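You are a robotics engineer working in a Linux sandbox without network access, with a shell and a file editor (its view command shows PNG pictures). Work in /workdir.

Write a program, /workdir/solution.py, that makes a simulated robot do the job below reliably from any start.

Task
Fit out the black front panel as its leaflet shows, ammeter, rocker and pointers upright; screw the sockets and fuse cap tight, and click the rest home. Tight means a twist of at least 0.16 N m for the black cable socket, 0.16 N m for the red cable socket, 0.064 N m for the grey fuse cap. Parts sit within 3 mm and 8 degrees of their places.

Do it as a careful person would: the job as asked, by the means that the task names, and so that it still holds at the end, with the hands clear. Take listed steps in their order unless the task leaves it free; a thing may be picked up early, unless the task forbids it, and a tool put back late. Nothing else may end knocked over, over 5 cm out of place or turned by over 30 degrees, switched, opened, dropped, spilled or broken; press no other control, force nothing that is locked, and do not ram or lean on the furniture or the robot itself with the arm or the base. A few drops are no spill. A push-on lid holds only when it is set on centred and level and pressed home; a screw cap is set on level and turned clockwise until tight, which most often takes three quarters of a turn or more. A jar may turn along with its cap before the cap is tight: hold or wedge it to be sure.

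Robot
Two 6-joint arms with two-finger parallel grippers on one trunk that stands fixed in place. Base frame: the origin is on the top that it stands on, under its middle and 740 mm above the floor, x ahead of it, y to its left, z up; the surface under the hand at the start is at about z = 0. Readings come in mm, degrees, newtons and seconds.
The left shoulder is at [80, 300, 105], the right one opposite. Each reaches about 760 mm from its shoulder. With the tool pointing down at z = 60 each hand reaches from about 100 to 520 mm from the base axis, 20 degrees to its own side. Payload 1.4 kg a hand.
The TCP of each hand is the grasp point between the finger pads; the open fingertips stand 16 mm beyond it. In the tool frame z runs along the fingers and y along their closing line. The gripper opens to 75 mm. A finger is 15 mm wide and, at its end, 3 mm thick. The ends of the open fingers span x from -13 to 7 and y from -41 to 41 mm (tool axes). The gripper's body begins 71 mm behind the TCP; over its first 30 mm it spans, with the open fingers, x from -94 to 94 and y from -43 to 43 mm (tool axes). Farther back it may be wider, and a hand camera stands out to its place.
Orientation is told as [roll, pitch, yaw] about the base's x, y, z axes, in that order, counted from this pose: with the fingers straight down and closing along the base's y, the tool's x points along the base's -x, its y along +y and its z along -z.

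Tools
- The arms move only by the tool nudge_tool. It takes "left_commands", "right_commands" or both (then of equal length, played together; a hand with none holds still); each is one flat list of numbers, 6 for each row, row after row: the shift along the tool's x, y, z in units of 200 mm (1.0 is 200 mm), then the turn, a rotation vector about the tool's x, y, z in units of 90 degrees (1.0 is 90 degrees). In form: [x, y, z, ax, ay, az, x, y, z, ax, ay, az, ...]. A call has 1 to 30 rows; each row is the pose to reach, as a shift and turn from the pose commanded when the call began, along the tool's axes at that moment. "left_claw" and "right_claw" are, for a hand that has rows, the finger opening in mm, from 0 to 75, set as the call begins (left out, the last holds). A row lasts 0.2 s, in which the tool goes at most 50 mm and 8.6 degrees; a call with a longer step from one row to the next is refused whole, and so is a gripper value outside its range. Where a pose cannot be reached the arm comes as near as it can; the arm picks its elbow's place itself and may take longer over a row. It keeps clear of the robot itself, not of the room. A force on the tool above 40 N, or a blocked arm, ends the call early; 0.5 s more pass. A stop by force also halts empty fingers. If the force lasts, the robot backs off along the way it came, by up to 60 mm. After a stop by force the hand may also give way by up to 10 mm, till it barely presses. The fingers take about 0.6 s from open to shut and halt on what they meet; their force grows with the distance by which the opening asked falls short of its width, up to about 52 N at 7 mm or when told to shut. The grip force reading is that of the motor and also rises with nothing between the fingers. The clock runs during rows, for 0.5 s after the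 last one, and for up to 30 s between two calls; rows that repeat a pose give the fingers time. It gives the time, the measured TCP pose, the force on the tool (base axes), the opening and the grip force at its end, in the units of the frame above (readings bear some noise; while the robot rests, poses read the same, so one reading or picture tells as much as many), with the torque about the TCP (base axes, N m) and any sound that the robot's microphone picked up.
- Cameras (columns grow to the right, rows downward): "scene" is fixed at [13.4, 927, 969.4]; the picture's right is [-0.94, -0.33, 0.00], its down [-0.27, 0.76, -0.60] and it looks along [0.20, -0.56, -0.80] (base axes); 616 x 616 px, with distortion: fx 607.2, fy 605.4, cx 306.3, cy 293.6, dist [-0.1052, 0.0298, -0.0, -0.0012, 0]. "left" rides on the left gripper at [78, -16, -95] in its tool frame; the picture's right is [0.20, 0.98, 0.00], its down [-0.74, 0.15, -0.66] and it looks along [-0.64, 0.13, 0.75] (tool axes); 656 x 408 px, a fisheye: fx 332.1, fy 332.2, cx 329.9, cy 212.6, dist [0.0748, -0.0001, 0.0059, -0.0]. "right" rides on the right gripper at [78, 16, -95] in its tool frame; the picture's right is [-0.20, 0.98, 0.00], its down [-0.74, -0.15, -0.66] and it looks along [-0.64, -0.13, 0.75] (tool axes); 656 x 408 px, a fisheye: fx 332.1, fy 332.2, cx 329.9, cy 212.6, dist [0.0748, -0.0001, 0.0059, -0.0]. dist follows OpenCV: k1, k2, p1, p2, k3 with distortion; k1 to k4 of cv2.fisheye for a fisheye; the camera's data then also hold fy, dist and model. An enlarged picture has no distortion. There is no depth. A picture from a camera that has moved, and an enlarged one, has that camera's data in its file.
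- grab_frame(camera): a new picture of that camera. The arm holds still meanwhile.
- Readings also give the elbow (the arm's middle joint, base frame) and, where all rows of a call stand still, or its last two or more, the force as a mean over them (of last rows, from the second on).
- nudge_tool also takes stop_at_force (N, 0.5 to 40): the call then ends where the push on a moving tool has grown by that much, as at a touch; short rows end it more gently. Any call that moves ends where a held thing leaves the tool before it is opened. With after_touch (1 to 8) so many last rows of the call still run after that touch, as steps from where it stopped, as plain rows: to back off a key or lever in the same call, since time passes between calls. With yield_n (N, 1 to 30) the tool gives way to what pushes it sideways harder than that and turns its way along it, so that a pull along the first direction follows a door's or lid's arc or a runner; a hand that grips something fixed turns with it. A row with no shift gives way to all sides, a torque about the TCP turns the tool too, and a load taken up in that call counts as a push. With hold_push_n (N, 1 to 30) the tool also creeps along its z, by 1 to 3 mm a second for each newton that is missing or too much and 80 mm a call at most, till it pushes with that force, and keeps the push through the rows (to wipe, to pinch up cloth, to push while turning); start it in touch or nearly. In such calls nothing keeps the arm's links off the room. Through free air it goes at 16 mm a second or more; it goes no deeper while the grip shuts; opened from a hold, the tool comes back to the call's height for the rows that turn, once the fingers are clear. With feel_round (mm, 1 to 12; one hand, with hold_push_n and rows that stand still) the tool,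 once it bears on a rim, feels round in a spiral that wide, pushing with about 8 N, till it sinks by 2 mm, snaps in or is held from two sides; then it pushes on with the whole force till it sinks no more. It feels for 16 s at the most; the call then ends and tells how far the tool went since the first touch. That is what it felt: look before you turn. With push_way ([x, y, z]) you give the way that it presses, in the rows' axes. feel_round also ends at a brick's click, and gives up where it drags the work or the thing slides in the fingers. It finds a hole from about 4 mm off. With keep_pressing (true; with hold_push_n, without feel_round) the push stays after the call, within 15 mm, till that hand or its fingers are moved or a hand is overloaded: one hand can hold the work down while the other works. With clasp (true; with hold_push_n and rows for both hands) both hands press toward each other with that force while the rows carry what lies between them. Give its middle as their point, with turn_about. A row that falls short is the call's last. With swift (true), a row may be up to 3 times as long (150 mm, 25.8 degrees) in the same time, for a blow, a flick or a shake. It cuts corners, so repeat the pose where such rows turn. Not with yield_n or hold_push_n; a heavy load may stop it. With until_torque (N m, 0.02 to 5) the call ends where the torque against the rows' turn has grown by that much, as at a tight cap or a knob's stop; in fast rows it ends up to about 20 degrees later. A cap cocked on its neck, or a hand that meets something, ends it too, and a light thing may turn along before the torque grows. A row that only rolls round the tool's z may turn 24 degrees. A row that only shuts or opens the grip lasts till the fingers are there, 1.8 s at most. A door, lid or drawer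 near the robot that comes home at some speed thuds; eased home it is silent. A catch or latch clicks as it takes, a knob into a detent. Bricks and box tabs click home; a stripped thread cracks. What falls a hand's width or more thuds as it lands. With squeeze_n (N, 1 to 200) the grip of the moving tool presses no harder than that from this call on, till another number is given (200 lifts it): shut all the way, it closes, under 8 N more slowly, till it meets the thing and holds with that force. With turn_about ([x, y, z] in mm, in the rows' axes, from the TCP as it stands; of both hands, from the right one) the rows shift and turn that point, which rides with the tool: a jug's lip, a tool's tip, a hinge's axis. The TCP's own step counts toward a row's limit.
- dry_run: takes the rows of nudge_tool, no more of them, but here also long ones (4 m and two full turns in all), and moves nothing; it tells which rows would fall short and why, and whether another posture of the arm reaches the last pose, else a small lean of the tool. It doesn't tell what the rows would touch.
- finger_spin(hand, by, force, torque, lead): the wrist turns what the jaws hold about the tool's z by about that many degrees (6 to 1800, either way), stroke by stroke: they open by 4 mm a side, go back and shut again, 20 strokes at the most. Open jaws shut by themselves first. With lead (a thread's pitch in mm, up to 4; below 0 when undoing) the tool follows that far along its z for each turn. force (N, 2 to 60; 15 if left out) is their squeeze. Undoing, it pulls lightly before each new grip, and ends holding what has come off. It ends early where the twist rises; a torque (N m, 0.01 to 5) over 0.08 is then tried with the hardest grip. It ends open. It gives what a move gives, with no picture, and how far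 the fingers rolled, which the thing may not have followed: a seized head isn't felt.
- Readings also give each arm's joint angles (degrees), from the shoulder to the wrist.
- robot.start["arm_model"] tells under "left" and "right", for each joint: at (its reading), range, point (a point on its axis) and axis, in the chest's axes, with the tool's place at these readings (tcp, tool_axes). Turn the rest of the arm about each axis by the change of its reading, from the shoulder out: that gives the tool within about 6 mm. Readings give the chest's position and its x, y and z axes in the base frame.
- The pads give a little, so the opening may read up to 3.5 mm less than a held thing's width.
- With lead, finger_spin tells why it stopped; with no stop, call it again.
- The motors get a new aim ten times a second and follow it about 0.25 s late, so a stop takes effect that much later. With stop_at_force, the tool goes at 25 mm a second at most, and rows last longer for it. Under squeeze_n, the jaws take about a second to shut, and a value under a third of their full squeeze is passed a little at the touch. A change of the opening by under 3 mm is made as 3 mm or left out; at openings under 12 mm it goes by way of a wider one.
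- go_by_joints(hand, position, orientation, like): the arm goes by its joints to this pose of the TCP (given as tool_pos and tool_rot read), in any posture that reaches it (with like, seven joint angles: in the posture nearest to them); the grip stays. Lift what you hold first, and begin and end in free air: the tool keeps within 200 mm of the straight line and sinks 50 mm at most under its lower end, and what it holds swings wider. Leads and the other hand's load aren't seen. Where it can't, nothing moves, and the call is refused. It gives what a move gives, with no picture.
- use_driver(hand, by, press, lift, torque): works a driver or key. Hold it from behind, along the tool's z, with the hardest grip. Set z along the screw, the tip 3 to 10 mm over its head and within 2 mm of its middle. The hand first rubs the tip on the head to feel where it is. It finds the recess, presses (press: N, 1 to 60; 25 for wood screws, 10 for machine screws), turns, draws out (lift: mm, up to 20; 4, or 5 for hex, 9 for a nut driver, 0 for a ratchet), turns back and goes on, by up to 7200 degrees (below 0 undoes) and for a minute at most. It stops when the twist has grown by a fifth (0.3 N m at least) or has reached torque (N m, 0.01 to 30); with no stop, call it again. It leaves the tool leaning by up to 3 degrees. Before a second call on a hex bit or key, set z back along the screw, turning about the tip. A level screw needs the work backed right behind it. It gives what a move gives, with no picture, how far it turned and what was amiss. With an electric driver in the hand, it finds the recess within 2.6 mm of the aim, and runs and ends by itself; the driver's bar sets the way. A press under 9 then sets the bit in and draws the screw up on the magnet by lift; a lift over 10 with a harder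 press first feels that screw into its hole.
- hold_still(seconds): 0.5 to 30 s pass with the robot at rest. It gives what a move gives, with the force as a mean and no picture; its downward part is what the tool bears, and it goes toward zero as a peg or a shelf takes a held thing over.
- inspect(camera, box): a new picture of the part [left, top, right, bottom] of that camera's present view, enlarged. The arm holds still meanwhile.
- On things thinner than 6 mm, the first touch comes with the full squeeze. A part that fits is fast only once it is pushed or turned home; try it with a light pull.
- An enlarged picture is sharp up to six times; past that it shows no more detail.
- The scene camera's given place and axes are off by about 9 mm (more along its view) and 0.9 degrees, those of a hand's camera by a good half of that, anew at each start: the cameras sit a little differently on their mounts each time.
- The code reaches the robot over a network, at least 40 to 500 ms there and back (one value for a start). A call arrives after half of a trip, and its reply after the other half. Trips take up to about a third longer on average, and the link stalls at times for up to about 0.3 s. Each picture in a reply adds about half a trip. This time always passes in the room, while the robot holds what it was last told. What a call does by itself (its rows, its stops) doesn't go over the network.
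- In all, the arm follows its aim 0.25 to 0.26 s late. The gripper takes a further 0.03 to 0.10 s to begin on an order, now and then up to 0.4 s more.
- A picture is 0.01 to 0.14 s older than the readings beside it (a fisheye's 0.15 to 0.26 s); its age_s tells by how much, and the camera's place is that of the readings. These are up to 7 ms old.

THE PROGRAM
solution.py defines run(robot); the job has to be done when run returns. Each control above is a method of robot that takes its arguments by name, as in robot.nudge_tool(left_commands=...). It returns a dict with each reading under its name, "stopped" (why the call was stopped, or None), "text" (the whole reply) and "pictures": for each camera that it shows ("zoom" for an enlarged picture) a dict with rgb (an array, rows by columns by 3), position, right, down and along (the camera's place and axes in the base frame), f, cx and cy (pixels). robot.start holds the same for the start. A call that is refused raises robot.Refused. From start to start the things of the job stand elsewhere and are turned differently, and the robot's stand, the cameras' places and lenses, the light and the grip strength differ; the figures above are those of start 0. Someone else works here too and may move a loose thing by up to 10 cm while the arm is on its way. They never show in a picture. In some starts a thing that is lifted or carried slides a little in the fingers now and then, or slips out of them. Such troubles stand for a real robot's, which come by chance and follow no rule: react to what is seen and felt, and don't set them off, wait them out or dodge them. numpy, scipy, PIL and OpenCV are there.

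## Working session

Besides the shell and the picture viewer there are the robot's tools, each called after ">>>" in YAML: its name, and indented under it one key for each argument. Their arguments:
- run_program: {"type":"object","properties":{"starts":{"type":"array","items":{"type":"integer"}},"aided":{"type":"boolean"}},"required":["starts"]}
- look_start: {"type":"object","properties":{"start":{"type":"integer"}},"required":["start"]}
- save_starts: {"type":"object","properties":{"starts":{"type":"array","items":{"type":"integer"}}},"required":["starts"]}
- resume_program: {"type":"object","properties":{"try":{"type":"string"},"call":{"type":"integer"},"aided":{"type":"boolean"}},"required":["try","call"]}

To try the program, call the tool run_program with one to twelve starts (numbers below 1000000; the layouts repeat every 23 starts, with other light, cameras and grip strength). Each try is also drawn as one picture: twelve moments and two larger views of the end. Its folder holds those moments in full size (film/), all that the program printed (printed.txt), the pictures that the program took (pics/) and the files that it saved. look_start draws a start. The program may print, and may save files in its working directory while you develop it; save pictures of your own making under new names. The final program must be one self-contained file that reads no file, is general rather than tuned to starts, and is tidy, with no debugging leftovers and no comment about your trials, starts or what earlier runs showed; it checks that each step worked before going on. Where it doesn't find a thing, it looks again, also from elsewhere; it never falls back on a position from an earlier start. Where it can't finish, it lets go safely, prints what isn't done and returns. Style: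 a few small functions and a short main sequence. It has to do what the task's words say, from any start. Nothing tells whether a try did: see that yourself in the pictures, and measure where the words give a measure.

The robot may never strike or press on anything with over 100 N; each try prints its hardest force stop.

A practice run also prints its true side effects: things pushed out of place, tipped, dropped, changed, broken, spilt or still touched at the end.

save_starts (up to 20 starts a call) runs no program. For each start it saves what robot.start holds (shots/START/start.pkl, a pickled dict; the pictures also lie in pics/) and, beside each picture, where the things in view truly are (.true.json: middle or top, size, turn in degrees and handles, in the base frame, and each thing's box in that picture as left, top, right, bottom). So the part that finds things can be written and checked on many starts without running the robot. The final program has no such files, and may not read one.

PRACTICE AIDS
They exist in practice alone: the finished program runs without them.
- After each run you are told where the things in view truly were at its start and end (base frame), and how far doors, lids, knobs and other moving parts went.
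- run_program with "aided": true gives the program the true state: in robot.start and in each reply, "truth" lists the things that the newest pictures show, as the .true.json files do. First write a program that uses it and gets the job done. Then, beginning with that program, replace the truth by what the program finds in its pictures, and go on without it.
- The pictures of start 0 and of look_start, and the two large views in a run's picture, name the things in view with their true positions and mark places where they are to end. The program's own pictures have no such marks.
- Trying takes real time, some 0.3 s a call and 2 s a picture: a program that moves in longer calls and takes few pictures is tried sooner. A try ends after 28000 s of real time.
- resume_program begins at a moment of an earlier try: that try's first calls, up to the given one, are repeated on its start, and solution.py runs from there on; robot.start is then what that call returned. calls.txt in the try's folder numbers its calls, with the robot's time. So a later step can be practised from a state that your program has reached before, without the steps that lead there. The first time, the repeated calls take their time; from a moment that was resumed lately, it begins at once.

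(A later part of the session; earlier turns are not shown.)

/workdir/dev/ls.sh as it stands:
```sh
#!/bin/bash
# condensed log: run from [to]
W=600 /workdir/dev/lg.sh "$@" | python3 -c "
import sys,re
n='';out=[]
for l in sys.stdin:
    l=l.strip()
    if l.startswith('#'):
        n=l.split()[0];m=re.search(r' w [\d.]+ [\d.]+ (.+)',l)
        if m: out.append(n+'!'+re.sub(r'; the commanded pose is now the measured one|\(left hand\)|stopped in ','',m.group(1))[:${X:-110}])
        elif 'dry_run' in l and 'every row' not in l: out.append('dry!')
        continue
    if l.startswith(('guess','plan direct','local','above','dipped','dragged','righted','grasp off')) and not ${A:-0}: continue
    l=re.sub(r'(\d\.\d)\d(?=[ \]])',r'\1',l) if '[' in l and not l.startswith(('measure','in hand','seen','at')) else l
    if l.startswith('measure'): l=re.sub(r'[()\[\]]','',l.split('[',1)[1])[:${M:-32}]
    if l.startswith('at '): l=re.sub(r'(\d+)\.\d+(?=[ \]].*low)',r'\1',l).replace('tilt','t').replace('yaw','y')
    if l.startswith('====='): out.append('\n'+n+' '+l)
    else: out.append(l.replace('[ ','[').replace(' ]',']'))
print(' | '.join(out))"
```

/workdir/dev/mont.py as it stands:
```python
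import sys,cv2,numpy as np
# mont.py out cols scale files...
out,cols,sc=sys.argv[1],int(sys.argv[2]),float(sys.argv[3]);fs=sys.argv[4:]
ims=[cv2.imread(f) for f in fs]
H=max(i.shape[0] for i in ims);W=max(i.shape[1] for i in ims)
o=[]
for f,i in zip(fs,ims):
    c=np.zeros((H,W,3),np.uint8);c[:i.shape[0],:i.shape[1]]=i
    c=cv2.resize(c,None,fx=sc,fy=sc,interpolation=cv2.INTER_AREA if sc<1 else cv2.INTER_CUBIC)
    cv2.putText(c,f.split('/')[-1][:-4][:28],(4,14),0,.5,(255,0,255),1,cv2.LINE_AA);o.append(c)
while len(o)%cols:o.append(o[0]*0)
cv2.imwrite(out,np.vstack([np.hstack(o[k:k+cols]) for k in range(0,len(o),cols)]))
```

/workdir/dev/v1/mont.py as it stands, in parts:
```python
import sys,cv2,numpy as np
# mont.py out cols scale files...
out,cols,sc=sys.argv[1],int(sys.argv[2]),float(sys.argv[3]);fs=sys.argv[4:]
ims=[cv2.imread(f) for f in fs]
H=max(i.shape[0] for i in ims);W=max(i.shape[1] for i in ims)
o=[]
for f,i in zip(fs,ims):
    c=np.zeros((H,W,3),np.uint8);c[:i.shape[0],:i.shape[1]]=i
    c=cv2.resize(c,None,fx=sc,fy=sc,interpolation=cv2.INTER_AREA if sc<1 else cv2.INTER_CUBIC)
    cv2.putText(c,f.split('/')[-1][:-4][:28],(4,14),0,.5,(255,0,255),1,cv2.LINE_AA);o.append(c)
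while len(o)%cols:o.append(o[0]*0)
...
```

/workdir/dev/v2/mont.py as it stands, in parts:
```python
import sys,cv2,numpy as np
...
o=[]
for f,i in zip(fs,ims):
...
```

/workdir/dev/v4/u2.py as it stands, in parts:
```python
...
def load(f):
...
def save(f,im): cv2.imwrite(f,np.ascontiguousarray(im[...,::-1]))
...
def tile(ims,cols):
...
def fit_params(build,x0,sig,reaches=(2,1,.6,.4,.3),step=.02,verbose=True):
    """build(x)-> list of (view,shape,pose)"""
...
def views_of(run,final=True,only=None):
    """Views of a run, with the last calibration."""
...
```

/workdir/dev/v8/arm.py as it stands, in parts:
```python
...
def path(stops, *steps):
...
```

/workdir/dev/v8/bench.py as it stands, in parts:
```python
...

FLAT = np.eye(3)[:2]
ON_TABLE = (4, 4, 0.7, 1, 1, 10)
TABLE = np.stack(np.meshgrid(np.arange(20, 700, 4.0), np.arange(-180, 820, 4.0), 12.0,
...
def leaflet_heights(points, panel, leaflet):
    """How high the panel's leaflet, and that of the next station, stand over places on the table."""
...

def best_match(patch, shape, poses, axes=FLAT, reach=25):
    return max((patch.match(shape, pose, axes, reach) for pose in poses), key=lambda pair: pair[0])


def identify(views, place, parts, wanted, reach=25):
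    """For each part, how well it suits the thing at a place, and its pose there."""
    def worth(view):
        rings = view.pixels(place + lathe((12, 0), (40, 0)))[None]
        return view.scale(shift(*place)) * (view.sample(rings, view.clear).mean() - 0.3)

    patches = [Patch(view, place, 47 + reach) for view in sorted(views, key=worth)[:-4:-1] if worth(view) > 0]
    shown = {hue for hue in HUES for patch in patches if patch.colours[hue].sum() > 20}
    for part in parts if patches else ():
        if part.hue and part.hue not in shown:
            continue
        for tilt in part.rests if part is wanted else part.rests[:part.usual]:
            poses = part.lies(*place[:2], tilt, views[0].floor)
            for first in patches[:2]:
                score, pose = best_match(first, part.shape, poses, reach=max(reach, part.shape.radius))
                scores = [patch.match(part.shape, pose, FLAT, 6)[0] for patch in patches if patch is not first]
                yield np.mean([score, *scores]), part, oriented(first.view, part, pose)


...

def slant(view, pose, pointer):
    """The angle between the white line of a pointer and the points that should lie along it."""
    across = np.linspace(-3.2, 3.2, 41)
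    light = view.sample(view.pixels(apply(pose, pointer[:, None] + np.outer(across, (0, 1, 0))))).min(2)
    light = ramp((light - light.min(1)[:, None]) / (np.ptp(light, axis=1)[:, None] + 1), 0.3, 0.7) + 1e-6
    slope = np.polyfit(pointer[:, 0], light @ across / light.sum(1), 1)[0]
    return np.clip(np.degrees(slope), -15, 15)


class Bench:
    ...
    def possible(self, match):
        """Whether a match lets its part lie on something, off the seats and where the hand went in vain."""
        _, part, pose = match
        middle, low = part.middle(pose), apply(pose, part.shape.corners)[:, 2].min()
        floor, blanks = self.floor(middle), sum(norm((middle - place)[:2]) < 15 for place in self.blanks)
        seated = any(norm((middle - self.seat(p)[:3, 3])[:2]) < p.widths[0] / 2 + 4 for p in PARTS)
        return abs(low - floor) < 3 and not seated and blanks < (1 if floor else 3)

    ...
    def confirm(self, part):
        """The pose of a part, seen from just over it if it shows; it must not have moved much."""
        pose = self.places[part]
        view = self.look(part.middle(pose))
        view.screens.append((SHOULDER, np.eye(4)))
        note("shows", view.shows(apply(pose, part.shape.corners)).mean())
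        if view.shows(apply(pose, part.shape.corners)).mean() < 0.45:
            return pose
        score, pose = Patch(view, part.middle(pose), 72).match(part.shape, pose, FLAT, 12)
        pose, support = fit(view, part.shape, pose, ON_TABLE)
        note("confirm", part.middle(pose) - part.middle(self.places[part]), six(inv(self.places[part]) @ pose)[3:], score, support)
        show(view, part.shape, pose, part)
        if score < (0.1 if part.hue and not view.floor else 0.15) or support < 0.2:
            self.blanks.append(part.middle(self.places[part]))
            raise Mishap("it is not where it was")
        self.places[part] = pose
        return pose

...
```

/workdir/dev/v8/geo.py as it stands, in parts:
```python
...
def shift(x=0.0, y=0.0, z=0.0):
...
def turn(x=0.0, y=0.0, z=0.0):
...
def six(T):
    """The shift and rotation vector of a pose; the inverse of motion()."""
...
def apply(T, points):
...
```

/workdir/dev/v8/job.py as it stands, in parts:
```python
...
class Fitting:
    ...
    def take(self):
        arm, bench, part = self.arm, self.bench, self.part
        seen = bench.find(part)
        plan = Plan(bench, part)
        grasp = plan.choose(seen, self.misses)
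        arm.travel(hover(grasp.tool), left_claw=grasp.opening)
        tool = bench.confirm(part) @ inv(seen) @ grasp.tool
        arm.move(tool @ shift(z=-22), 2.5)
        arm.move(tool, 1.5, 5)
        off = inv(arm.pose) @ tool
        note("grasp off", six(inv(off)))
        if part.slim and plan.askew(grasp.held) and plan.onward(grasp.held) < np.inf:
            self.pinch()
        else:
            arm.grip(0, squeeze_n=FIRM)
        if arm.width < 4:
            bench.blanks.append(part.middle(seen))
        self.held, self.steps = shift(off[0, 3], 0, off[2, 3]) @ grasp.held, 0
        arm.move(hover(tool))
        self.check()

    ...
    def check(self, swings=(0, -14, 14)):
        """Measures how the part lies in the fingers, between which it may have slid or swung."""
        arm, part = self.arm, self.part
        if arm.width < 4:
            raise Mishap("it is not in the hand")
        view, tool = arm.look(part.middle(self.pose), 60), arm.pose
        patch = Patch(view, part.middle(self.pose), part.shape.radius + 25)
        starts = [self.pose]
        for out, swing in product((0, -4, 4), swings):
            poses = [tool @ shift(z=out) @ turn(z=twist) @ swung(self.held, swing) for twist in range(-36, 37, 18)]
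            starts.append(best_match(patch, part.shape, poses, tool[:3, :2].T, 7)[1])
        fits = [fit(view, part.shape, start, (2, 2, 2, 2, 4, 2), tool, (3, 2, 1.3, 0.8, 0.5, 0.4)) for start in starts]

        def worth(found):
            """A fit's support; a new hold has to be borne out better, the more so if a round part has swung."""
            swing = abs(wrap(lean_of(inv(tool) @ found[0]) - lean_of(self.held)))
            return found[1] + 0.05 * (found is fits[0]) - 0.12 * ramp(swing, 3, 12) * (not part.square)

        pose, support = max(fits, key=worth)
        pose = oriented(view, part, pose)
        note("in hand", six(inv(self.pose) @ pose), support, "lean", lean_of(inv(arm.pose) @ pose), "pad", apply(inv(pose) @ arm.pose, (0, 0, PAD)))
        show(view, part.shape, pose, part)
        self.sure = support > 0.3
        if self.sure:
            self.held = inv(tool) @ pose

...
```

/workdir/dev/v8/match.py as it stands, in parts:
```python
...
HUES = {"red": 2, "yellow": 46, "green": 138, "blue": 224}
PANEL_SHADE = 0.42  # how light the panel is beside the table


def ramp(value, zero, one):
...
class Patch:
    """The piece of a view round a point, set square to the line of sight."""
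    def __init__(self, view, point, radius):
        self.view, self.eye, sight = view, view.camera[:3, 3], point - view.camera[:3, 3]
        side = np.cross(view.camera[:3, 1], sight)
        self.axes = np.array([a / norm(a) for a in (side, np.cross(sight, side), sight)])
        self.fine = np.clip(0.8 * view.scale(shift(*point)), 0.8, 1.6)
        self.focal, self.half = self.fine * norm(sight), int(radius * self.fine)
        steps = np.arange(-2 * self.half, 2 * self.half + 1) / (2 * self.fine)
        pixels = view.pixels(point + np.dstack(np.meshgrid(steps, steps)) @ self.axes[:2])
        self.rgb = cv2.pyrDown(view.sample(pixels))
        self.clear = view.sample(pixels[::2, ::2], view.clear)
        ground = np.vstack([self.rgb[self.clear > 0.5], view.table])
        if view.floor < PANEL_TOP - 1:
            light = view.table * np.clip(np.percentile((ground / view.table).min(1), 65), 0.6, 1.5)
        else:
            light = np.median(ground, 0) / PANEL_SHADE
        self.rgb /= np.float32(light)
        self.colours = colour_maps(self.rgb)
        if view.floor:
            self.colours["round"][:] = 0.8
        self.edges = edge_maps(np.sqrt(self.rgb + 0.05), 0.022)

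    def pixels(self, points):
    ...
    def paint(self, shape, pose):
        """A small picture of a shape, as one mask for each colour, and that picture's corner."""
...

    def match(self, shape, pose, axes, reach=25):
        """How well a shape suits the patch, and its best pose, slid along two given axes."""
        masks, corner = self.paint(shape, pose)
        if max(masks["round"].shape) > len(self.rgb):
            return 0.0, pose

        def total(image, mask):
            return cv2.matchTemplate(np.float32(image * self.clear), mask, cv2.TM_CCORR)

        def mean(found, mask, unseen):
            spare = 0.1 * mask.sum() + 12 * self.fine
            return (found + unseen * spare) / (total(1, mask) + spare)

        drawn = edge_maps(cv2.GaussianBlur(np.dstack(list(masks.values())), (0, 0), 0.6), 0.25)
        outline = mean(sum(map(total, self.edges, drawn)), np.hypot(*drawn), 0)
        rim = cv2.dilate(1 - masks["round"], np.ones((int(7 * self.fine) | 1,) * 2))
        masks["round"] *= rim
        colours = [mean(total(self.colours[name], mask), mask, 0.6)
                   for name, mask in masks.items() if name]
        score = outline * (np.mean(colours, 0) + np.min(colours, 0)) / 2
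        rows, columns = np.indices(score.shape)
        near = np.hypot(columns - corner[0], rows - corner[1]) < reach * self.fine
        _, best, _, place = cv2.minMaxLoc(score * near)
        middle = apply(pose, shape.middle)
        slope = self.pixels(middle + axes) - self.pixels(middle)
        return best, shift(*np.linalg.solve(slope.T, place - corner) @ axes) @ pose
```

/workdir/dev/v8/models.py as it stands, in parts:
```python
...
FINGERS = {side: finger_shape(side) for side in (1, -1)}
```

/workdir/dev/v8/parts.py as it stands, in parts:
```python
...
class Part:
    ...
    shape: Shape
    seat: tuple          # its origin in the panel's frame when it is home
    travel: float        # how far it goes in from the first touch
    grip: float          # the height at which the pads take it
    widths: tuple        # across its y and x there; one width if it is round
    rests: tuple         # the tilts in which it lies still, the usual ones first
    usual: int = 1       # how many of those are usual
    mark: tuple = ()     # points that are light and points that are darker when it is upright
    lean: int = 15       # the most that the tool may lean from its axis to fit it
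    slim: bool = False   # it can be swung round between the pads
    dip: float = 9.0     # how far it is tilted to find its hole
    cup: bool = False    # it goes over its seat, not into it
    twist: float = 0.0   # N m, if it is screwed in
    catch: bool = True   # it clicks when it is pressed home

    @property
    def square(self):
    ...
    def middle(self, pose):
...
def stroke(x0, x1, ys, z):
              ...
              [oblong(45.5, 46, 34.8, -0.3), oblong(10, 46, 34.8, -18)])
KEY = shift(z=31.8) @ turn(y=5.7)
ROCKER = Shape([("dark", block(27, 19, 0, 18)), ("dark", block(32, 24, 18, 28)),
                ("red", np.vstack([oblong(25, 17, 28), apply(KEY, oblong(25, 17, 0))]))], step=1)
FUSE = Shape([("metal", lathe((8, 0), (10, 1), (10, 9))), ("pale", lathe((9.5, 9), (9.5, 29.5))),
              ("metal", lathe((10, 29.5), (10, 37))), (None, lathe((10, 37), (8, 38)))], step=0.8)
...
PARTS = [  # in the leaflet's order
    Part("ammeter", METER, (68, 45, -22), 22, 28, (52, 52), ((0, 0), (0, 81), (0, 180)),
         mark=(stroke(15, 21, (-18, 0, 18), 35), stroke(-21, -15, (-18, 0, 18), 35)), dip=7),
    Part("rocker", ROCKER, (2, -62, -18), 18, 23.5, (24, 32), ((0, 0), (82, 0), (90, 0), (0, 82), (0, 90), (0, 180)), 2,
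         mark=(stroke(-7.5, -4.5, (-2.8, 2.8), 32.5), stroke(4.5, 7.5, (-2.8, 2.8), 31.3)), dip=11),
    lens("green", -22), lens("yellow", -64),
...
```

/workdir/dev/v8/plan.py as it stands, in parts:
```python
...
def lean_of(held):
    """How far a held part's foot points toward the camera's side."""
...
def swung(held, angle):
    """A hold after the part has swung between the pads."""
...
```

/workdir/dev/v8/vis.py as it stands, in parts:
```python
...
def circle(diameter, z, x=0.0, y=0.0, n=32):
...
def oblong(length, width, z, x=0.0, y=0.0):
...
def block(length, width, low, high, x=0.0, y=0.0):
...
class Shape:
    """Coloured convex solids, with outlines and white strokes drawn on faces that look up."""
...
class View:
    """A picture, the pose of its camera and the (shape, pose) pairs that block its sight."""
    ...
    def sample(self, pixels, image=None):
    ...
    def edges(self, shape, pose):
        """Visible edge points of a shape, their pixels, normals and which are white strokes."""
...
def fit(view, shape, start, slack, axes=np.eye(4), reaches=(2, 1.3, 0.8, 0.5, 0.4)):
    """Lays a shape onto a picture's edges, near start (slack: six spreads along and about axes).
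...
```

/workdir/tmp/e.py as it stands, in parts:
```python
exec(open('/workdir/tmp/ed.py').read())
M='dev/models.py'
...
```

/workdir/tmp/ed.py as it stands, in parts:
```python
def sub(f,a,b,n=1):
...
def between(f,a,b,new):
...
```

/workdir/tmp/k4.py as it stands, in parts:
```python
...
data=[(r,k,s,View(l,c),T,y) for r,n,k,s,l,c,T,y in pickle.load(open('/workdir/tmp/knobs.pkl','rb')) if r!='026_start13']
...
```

```bash
cd /workdir; ls runs/034_start254/s*rocker.png | tr '\n' ' '; python3 dev/mont.py tmp/o.png 4 1 $(ls runs/034_start254/s*rocker.png | tail -8); python3 - <<'E'
import glob,re
for f in sorted(glob.glob('/workdir/runs/0[23]*_start*/log.txt')):
    part='';n='';prev=''
    for l in open(f):
        if '=====' in l: part=l.split('===== ')[1].strip()
        m=re.search(r'\] #(\d+) ',l)
        if m: n=m.group(1)
        if ' in hand ' in l and part in('ammeter','rocker'):
            v=[float(x) for x in re.search(r'in hand \[(.*?)\]',l).group(1).split()]
            if abs(v[5])>30 or max(abs(v[3]),abs(v[4]))>10: print(f.split('/')[3],part,n,prev,re.sub(' +',' ',l.split('in hand')[1].strip()))
        if '] plan ' in l: prev=l.split()[-1]
E
```

```text
runs/034_start254/s090_rocker.png runs/034_start254/s092_rocker.png runs/034_start254/s098_rocker.png runs/034_start254/s108_rocker.png runs/034_start254/s110_rocker.png runs/034_start254/s115_rocker.png runs/034_start254/s124_rocker.png runs/034_start254/s126_rocker.png runs/034_start254/s131_rocker.png runs/034_start254/s133_rocker.png runs/034_start254/s144_rocker.png runs/034_start254/s150_rocker.png runs/034_start254/s173_rocker.png runs/034_start254/s188_rocker.png 026_start11 rocker 77 direct [ 1.05 -5. 0.12 -13.01 -2.12 0.15] 0.37 lean 14.93 pad [-0.51 -1.2 23.74]
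026_start19 rocker 80 detour [ -0.21 -4.51 0.86 -13.82 1.03 0.42] 0.62 lean -41.17 pad [-0.19 -1.02 22.91]
026_start21 rocker 77 detour [ -0.47 -5.15 -0.32 -11.96 1.61 0.1 ] 0.65 lean -43.03 pad [-0.19 -1.7 23.47]
027_start3 rocker 77 detour [ -1.42 -3.97 -3.62 -13.57 -0.08 -0.68] 0.76 lean -41.43 pad [ 1.45 -2.28 27. ]
027_start6 rocker 75 detour [ 0.48 -7.02 3.54 -0.92 -25.01 -174.65] 0.53 lean -43.7 pad [ 0.42 -1.53 21.3 ]
027_start7 rocker 77 detour [ 9.38 3.52 0.83 0.55 -21.45 1.12] 0.54 lean 100.8 pad [-0.73 -4.23 24.05]
029_start7 rocker 76 detour [ 9.43 5.52 1.75 0.59 -21.7 1.13] 0.54 lean 100.84 pad [-0.59 -5.16 24.32]
029_start8 rocker 93 detour [ 11.41 3.33 0.53 10.87 -28. -13.53] 0.43 lean 68.1 pad [ 1.15 0.37 25.73]
031_start235 rocker 78 detour [-3.66 2.46 0.59 -0.68 13.02 10.4 ] 0.58 lean 58.11 pad [-2.01 -2.42 23.05]
031_start243 rocker 79 detour [-4.78 0.44 0.72 1.33 16.05 -0.4 ] 0.65 lean 91.42 pad [-1.67 8.75 23. ]
034_start253 rocker 76 direct [ 0.77 1.02 1.38 0.26 5.36 -179.21] 0.45 lean -3.43 pad [ 0.7 -1.29 22.24]
034_start253 rocker 79 direct [ 0.25 -0.45 -1.46 0.57 3.74 -179.6 ] 0.51 lean -1.04 pad [-0.6 -0.14 23.71]
034_start254 rocker 133 direct [ 1.18 6.55 -3.75 3.17 20.67 -177.69] 0.44 lean 13.51 pad [-0.02 1.66 25.97]
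034_start254 rocker 144 direct [ 0.01 6.26 4.53 0.28 -22.64 178.56] 0.58 lean -0.94 pad [ 0.09 -0.9 21.91]
034_start256 rocker 77 detour [ -0.57 -2.73 -2.89 -11.48 0.19 0.22] 0.79 lean -43.52 pad [ 0.49 -2.29 26.79]
```

View /workdir/tmp/o.png

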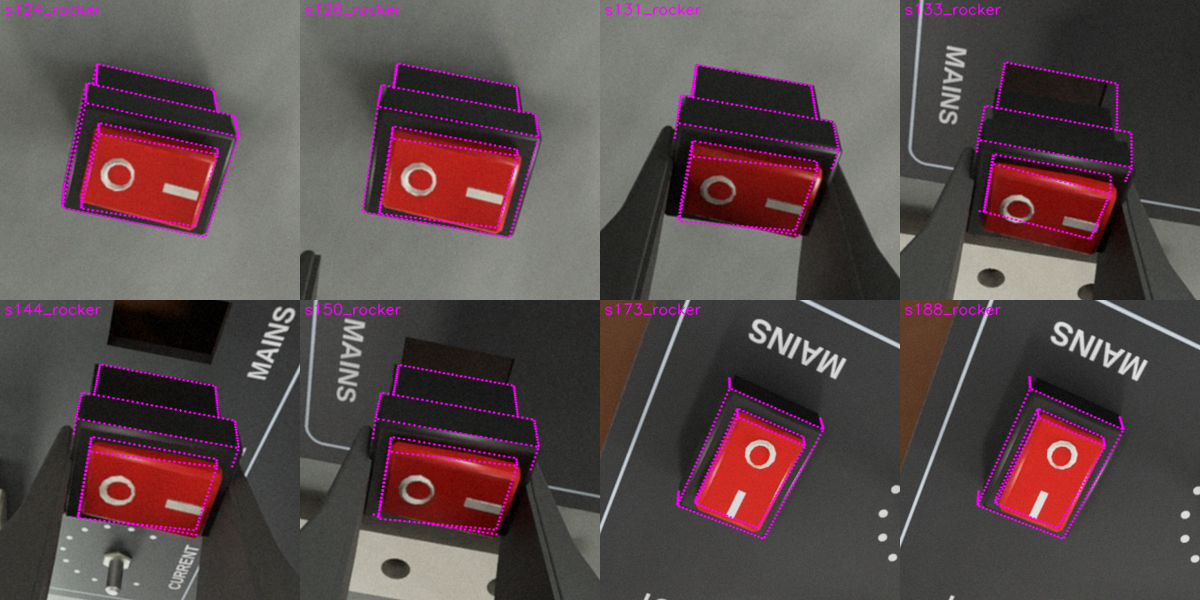

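```bash
cd /workdir; python3 dev/mont.py tmp/o.png 5 1 $(ls runs/034_start253/s*rocker.png | head -5); cat tmp/q22.py; dev/ls.sh 034_start253 "===== rocker" "/===== green/" | cut -c1-900
```

```text
import sys; A=sys.argv[1:]; sys.argv=['x']
exec(open('/workdir/dev/u2.py').read())
ims=[]
for a in A:
    run,ns=a.split(':');ns=list(map(int,ns.split(',')));recs=pickle.load(open(f'runs/{run}/recs.pkl','rb'))
    for v in views_of(run,final=False,only=ns):
        r=[r for r in recs if r['n']==v.n][0];part=[p for p in PARTS if p.name==r['part']][0];T=v.pose@r['held']
        u=v.pixels(apply(T,part.shape.corners));c=(u.min(0)+u.max(0))/2;s=200/(np.ptp(u,axis=0).max()*.68);M=np.array([[s,0,200-s*c[0]],[0,s,215-s*c[1]]])
        im=np.uint8(255*(cv2.warpAffine(v.lens['rgb'],M,(400,400),flags=cv2.INTER_CUBIC)/255.)**.6)
        for p in np.vstack([v.edges(part.shape,T)[1][::2],v.pixels(apply(T,np.array(part.mark[0])))]): cv2.circle(im,tuple(np.round((M[:,:2]@p+M[:,2])*16).astype(int)),14,(255,0,255),-1,cv2.LINE_AA,4)
        cv2.putText(im,f'{run[-3:]} {v.n}',(2,14),0,.5,(255,0,0));ims.append(im)
save('tmp/o.png',tile(ims,4))

 ===== rocker | rocker 0.54 red knob 0.31 rocker | at [39 -230 -33] low -0.18 t 1.0 y -1.79 0.47 | plan 3.8 2.7 lean 0.0 tilt -0.6 pad [-0. -0. 23.5] open 46.0 direct | shows 1.0 | confirm [-0.2 3.3 0.0] [0.3 0.8 0.3] 0.5 0.56 | in hand [0.77 1.02 1.38 0.26 5.36 -179.21] 0.45 lean -3.43 pad [0.7 -1.29 22.24] | in hand [0.25 -0.45 -1.46 0.57 3.74 -179.6] 0.51 lean -1.04 pad [-0.6 -0.14 23.71] | wiggled 45 [-1.9 0.0 -5.0 -0.8 1.2 0.1] | sunk 0 [-0.2 2.5 -12.2 0.1 0.2 0.6] | sunk 0 [-0.2 2.4 -17.5 0.1 -0.0 0.3] | eased 0 [0.1 1.7 -16.9 0.0 -0.0 0.6] | touch [-1.4 -0.7 -0.2 0.2 -0.3 -0.0] | pressed 20 [-2.7 -0.0 1.6 -0.5 -0.5 0.1] | #96!heard: snap | pressed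 27 [-2.6 1.2 3.6 -0.9 -0.4 0.1] | DONE rocker 0 | seen [1.52 -0.03 -1.09 0.58 -0.79 -0.41] 0.37 | 
#99 ===== green lens
```

View /workdir/tmp/o.png

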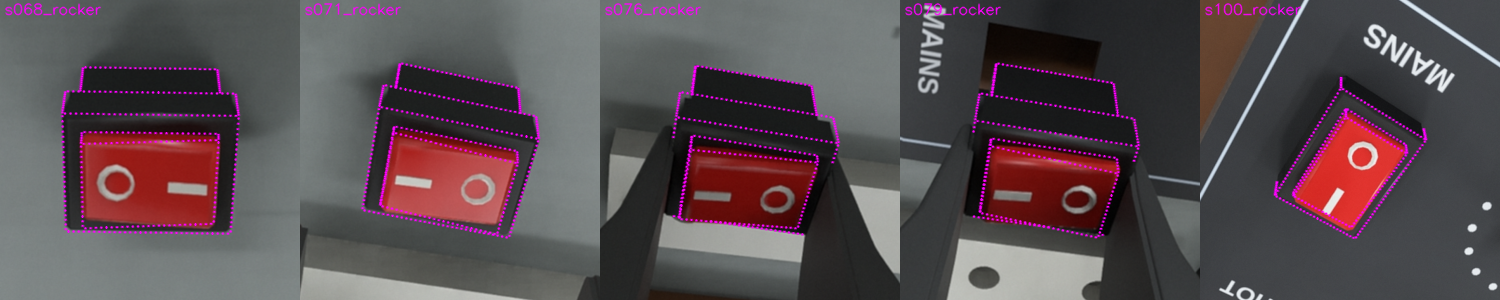

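```bash
cd /workdir; cat > tmp/q24.py <<'E'
import sys; A=sys.argv[1:]; sys.argv=['x']
exec(open('/workdir/dev/u2.py').read())
import os
part=PARTS[1];data=[]
for d in sorted(glob.glob('runs/03[1-4]_start*')+glob.glob('runs/02[679]_start*')):
    if not os.path.exists(d+'/recs.pkl'): continue
    run=d.split('/')[1];recs=pickle.load(open(d+'/recs.pkl','rb'))
    rs={r['n']:r for r in recs if r.get('part')=='rocker' and 'held' in r}
    for v in views_of(run,final=False,only=list(rs)):
        r=rs[v.n];T=v.pose@r['held']
        if abs(lean_of(r['held']))<25: data.append((run,v.n,v.lens,v.camera,v.pose,v.width,r['prior'],r['held']))
pickle.dump(data,open('tmp/rock.pkl','wb'));print(len(data))
ims=[]
for run,n,lens,cam,pose,w,prior,held in data[::max(len(data)//24,1)][:24]:
    v=View(lens,cam);g=np.dstack(np.meshgrid(np.arange(-16,16,.16),np.arange(-12,12,.16),[0.],indexing='xy')) if 0 else np.stack(np.meshgrid(np.arange(-16,16,.16),np.arange(12,-12,-.16),0.0),-1)[:,:,0]
    im=np.uint8(v.sample(v.pixels(apply(pose@held@KEY,g))))
    for x in range(-15,16,5): im[::3,int((x+16)/.16)]=(0,255,255)
    for y in range(-10,11,5): im[int((12-y)/.16),::3]=(0,255,255)
    cv2.putText(im,f'{run[-3:]} {n}',(2,12),0,.4,(255,255,0));ims.append(im)
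save('tmp/o.png',tile(ims,6))
E
python3 tmp/q24.py
```

```text
93
```

View /workdir/tmp/o.png

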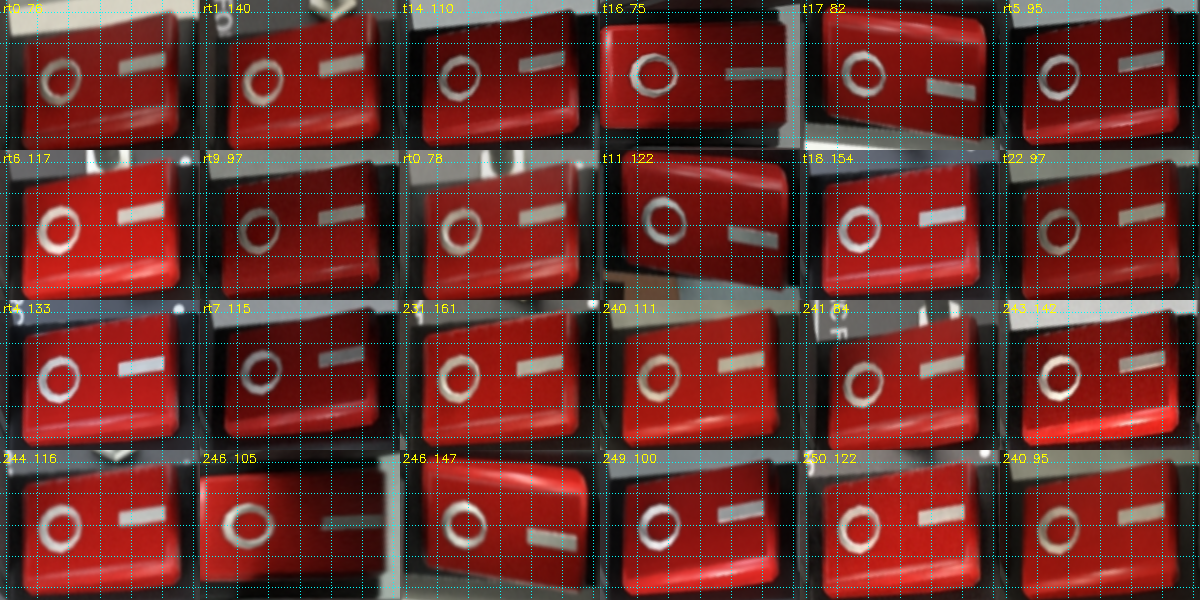

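```bash
cd /workdir; cat > tmp/q25.py <<'E'
import sys; A=sys.argv[1:]; sys.argv=['x']
exec(open('/workdir/dev/u2.py').read())
data=pickle.load(open('tmp/rock.pkl','rb'))
def view(d):
    run,n,lens,cam,pose,w,prior,held=d
    return View(lens,cam,[(FINGERS[s],pose@shift(y=s*w/2)) for s in FINGERS])
def shape(p,marks=True):
    h,t,l,w,fl,fw,f0,f1,bl,bw,rx,ro,ri,bx,bll,bww=p
    K=shift(z=h)@turn(y=t)
    loops=[apply(K,o) for o in (circle(ro,.15,rx,0,16),circle(ri,.15,rx,0,16),oblong(bll,bww,.15,bx))]
    return Shape([("dark",block(bl,bw,0,f0)),("dark",block(fl,fw,f0,f1)),("red",np.vstack([oblong(l,w,f1),apply(K,oblong(l,w,0))]))],loops if marks else (),step=1)
p0=np.array([32.5,-6.5,25,17,32,24,18,28,27,19,-6.4,6.6,4.4,6.8,7.4,2])
pick=[d for d in data if d[0][:3]!='034' and d[1]][::7][:10]+[d for d in data if d[0].endswith(('t16','246')) and d[1] in (75,105)][:2]
V=[view(d) for d in pick];S=shape(p0);T=[]
for v,d in zip(V,pick):
    t,s=fit(v,S,d[4]@d[7],(2,2,2,2,4,2),d[4],(3,2,1.3,.8,.5,.4));T.append(t);print(d[:2],round(s,2),round(fit(v,ROCKER,d[4]@d[7],(2,2,2,2,4,2),d[4])[1],2),six(inv(d[4]@d[7])@t))
p=p0
for it in range(3):
    p=fit_params(lambda x:[(v,s,t) for s in [shape(x)] for v,t in zip(V,T)],p,[1,2,.5,.5,.2,.2,.2,.5,.2,.2]+[.5]*6,reaches=(1,.6,.4),verbose=False);print(p)
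    S=shape(p);F=[fit(v,S,t,(2,2,2,2,4,2),d[4]) for v,t,d in zip(V,T,pick)];T=[f[0] for f in F];print(np.array([f[1] for f in F]))
ims=[]
for v,t in zip(V,T):
    u=v.pixels(apply(t,S.corners));c=(u.min(0)+u.max(0))/2;s=150/(np.ptp(u,axis=0).max()*.6);M=np.array([[s,0,150-s*c[0]],[0,s,150-s*c[1]]])
    im=np.uint8(255*(cv2.warpAffine(v.lens['rgb'],M,(300,300),flags=cv2.INTER_CUBIC)/255.)**.6)
    for q in v.edges(S,t)[1]: cv2.circle(im,tuple(np.round((M[:,:2]@q+M[:,2])*16).astype(int)),12,(0,255,255),-1,cv2.LINE_AA,4)
    ims.append(im)
save('tmp/o.png',tile(ims,4))
E
time python3 tmp/q25.py
```

```text
('027_start0', 76) 0.4 0.42 [ 0.    0.34 -0.67 -0.34 -0.15  0.1 ]
('027_start14', 112) 0.56 0.51 [ 0.06 -0.27  0.48  0.07 -0.33 -0.07]
('027_start3', 100) 0.54 0.52 [-0.3  -0.52  1.03  0.22  0.31  0.27]
('027_start9', 97) 0.48 0.54 [-0.02 -0.08  0.18  0.23 -0.01 -0.02]
('029_start11', 124) 0.45 0.45 [-0.02  0.5   0.93 -0.16  0.1  -0.09]
('029_start4', 130) 0.51 0.55 [-0.21 -0.29  0.54  0.05  0.4   0.65]
('031_start231', 161) 0.47 0.53 [ 0.13 -0.31  0.69  0.14 -0.44  0.07]
('031_start242', 117) 0.43 0.49 [-0.14 -0.12  0.21  0.    0.26  0.31]
('031_start245', 118) 0.52 0.52 [ 0.03 -0.17  0.34  0.06 -0.34 -0.02]
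('031_start249', 100) 0.44 0.5 [-0.1  -0.19  0.34  0.02  0.13  0.23]
('027_start16', 75) 0.64 0.59 [ 0.25 -0.   -0.55 -0.05  0.15 -0.11]
('031_start246', 105) 0.54 0.48 [ 0.07 -0.08  0.37 -0.01 -2.01 -0.18]
[32.42 -4.71 25.08 16.81 31.85 23.88 17.84 27.9  27.2  18.99 -6.37  6.68  4.48  6.76  7.45  2.23]
[0.5  0.63 0.62 0.55 0.51 0.58 0.53 0.52 0.59 0.5  0.62 0.49]
[32.41 -4.35 25.12 16.71 31.85 23.77 17.77 27.83 27.33 18.96 -6.28  6.63  4.52  6.78  7.44  2.28]
[0.5  0.63 0.64 0.57 0.5  0.6  0.54 0.54 0.62 0.53 0.57 0.5 ]
[32.43 -4.22 25.13 16.66 31.87 23.71 17.7  27.81 27.37 18.94 -6.2   6.56  4.68  6.79  7.41  2.28]
[0.51 0.63 0.64 0.58 0.5  0.61 0.56 0.53 0.62 0.53 0.59 0.48]
real	0m6.470s
user	0m6.468s
sys	0m0.149s
```

View /workdir/tmp/o.png

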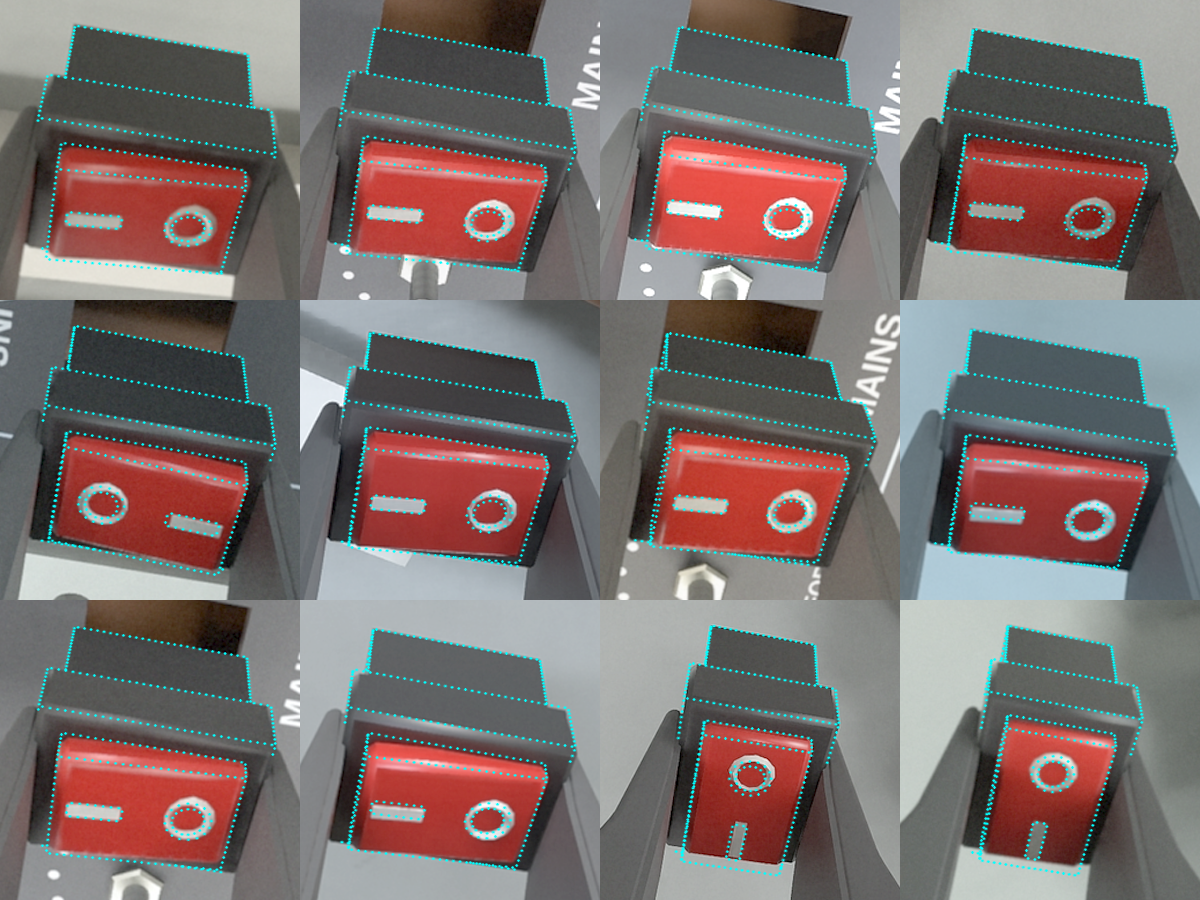

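```bash
cd /workdir; grep -n "\.match(\|best_match(" dev/{panel,bench,plan,job,tail,e12,e16,e17}.py | cut -c1-170; python3 - <<'E'
exec(open('tmp/ed.py').read())
R='dev/parts.py';M='dev/match.py'
between(R,'KEY = shift','FUSE = Shape','''KEY = shift(z=32.3) @ turn(y=-5.7)
ROCKER = Shape([("dark", block(27.2, 19, 0, 18)), ("dark", block(32, 24, 18, 28)),
                ("red", np.vstack([oblong(25, 17, 28), apply(KEY, oblong(25, 17, 0))]))],
               [apply(KEY, loop) for loop in (circle(6.7, 0.2, -6.3, n=16), circle(4.5, 0.2, -6.3, n=12),
                                              oblong(7.4, 2.2, 0.2, 6.8))], step=1)
SIGNS = [apply(KEY, np.vstack([circle(ring, 0, -6.3, n=12), stroke(4, 9.6, (-bar, bar), 0)]))
         for ring, bar in ((5.6, 0.4), (2, 2.8))]
''')
sub(R,'''         mark=(stroke(-7.5, -4.5, (-2.8, 2.8), 32.5), stroke(4.5, 7.5, (-2.8, 2.8), 31.3)), dip=11),''','''         mark=SIGNS, play=5, dip=11),''')
sub(R,'''    lean: int = 15 ''','''    play: float = 0.0    # how far off its reckoned place that mark is looked for
    lean: int = 15 ''')
between(M,'    def match(self','        def total','''    def suits(self, shape, pose, slides):
        """How well a shape suits the patch, for each of a grid of slides from a pose."""
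        masks, corner = self.paint(shape, pose)
        if max(masks["round"].shape) > len(self.rgb):
            return np.zeros(slides.shape[:2], np.float32)

''')
between(M,'        rows, columns = np.indices','','''        middle = apply(pose, shape.middle)
        places = np.float32(corner + self.pixels(middle + slides) - self.pixels(middle))
        return cv2.remap(score, places, None, cv2.INTER_NEAREST)


def grid(reach, step):
    steps = np.arange(-reach, reach + step / 2, step)
    return np.dstack(np.meshgrid(steps, steps))


def best_match(patches, shape, poses, reach, axes=FLAT):
    """The score and the pose that suit some patches best, slid from given poses along two axes.

    The patches after the first may show the shape a few millimetres off."""
    slides, best = grid(reach, 0.5) @ axes, []
    for pose in poses:
        first, *others = (patch.suits(shape, pose, slides) for patch in patches)
        scores = np.mean([first, *(cv2.dilate(other, np.ones((17, 17))) for other in others)], 0)
        _, score, _, (column, row) = cv2.minMaxLoc(scores * (norm(slides, axis=2) <= reach))
        best.append((score, shift(*slides[row, column]) @ pose))
    return max(best, key=lambda pair: pair[0])
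''')
sub(M,'PANEL_SHADE = 0.42  # how light the panel is beside the table\n','PANEL_SHADE = 0.42  # how light the panel is beside the table\nFLAT = np.eye(3)[:2]\n')
sub(M,'''        steps = np.arange(-2 * self.half, 2 * self.half + 1) / (2 * self.fine)
        pixels = view.pixels(point + np.dstack(np.meshgrid(steps, steps)) @ self.axes[:2])
''','''        pixels = view.pixels(point + grid(self.half, 0.5) / self.fine @ self.axes[:2])
''')
sub(B,'FLAT = np.eye(3)[:2]\n','')
between(B,'def best_match','def identify','')
between(B,'            for first in patches[:2]:','def slant','''            score, pose = best_match(patches, part.shape, poses, max(reach, part.shape.radius))
            yield score, part, oriented(patches[0].view, part, pose)


def oriented(view, part, pose):
    """The pose, turned about the part's own axis to where its mark shows best."""
    if not part.mark or pose[2, 2] < 0.4:
        return pose
    step = 90 * len(set(part.widths)) if part.square else 1
    poses = [pose @ turn(z=angle) for angle in range(0, 360, step)]
    slides = grid(part.play, 0.5).reshape(-1, 1, 2) @ FLAT
    light, dark = (np.array([view.sample(view.pixels(apply(T, points + slides))).min(2).mean(1) for T in poses])
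                   for points in part.mark)
    pose = poses[(light - dark).max(1).argmax()]
    return pose if part.square else pose @ turn(z=slant(view, pose, np.array(part.mark[0])))


''')
sub(B,'Patch(view, part.middle(pose), 72).match(part.shape, pose, FLAT, 12)','best_match([Patch(view, part.middle(pose), 72)], part.shape, [pose], 12)')
sub(J,'best_match(patch, part.shape, poses, tool[:3, :2].T, 7)','best_match([patch], part.shape, poses, 7, tool[:3, :2].T)')
sub(J,'''a new hold has to be borne out better, the more so if a round part has swung."""''','''a new hold has to be borne out better, the more so with an unlikely swing."""''')
sub(J,'(not part.square)','(self.sure or not part.square)')
sub(J,'self.held, self.steps = shift(off[0, 3], 0, off[2, 3]) @ grasp.held, 0','self.held, self.sure, self.steps = shift(off[0, 3], 0, off[2, 3]) @ grasp.held, False, 0')
sub(B,'''"""Whether a match lets its part lie on something, off the seats and where the hand went in vain."""''','''"""Whether a match lets its part lie on something, off seats, leaflets and where the hand went in vain."""''')
sub(B,'''        return abs(low - floor) < 3 and not seated and blanks''','''        printed = leaflet_heights(middle, self.panel, self.leaflet) > 0
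        return abs(low - floor) < 3 and not seated and not printed and blanks''')
E
cat dev/geo.py | sed -n 1,54p
```

```text
dev/bench.py:67:def best_match(patch, shape, poses, axes=FLAT, reach=25):
dev/bench.py:68:    return max((patch.match(shape, pose, axes, reach) for pose in poses), key=lambda pair: pair[0])
dev/bench.py:85:                score, pose = best_match(first, part.shape, poses, reach=max(reach, part.shape.radius))
dev/bench.py:86:                scores = [patch.match(part.shape, pose, FLAT, 6)[0] for patch in patches if patch is not first]
dev/bench.py:235:        score, pose = Patch(view, part.middle(pose), 72).match(part.shape, pose, FLAT, 12)
dev/job.py:69:            starts.append(best_match(patch, part.shape, poses, tool[:3, :2].T, 7)[1])
import re
from contextlib import suppress
from dataclasses import dataclass
from functools import partial
from itertools import groupby, islice, product

import cv2
import numpy as np
from numpy.linalg import inv, norm
from scipy.ndimage import gaussian_filter1d, grey_opening
from scipy.optimize import least_squares
from scipy.spatial import ConvexHull
from scipy.spatial.transform import Rotation

# ---------------------------------------------------------------- poses (4x4, mm, degrees)


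def shift(x=0.0, y=0.0, z=0.0):
    T = np.eye(4)
    T[:3, 3] = x, y, z
    return T


def turn(x=0.0, y=0.0, z=0.0):
    T = np.eye(4)
    T[:3, :3] = cv2.Rodrigues(np.radians([float(x), y, z]))[0]
    return T


def motion(v):
    return shift(*v[:3]) @ turn(*v[3:])


def upright(x, y, yaw, z=0.0):
    return shift(x, y, z) @ turn(z=yaw)


def six(T):
    """The shift and rotation vector of a pose; the inverse of motion()."""
    return np.r_[T[:3, 3], Rotation.from_matrix(T[:3, :3]).as_rotvec(degrees=True)]


def apply(T, points):
    return np.asarray(points, float) @ T[:3, :3].T + T[:3, 3]


def heading(v):
    return np.degrees(np.arctan2(v[1], v[0]))


def wrap(angle):
    return (angle + 180) % 360 - 180
```

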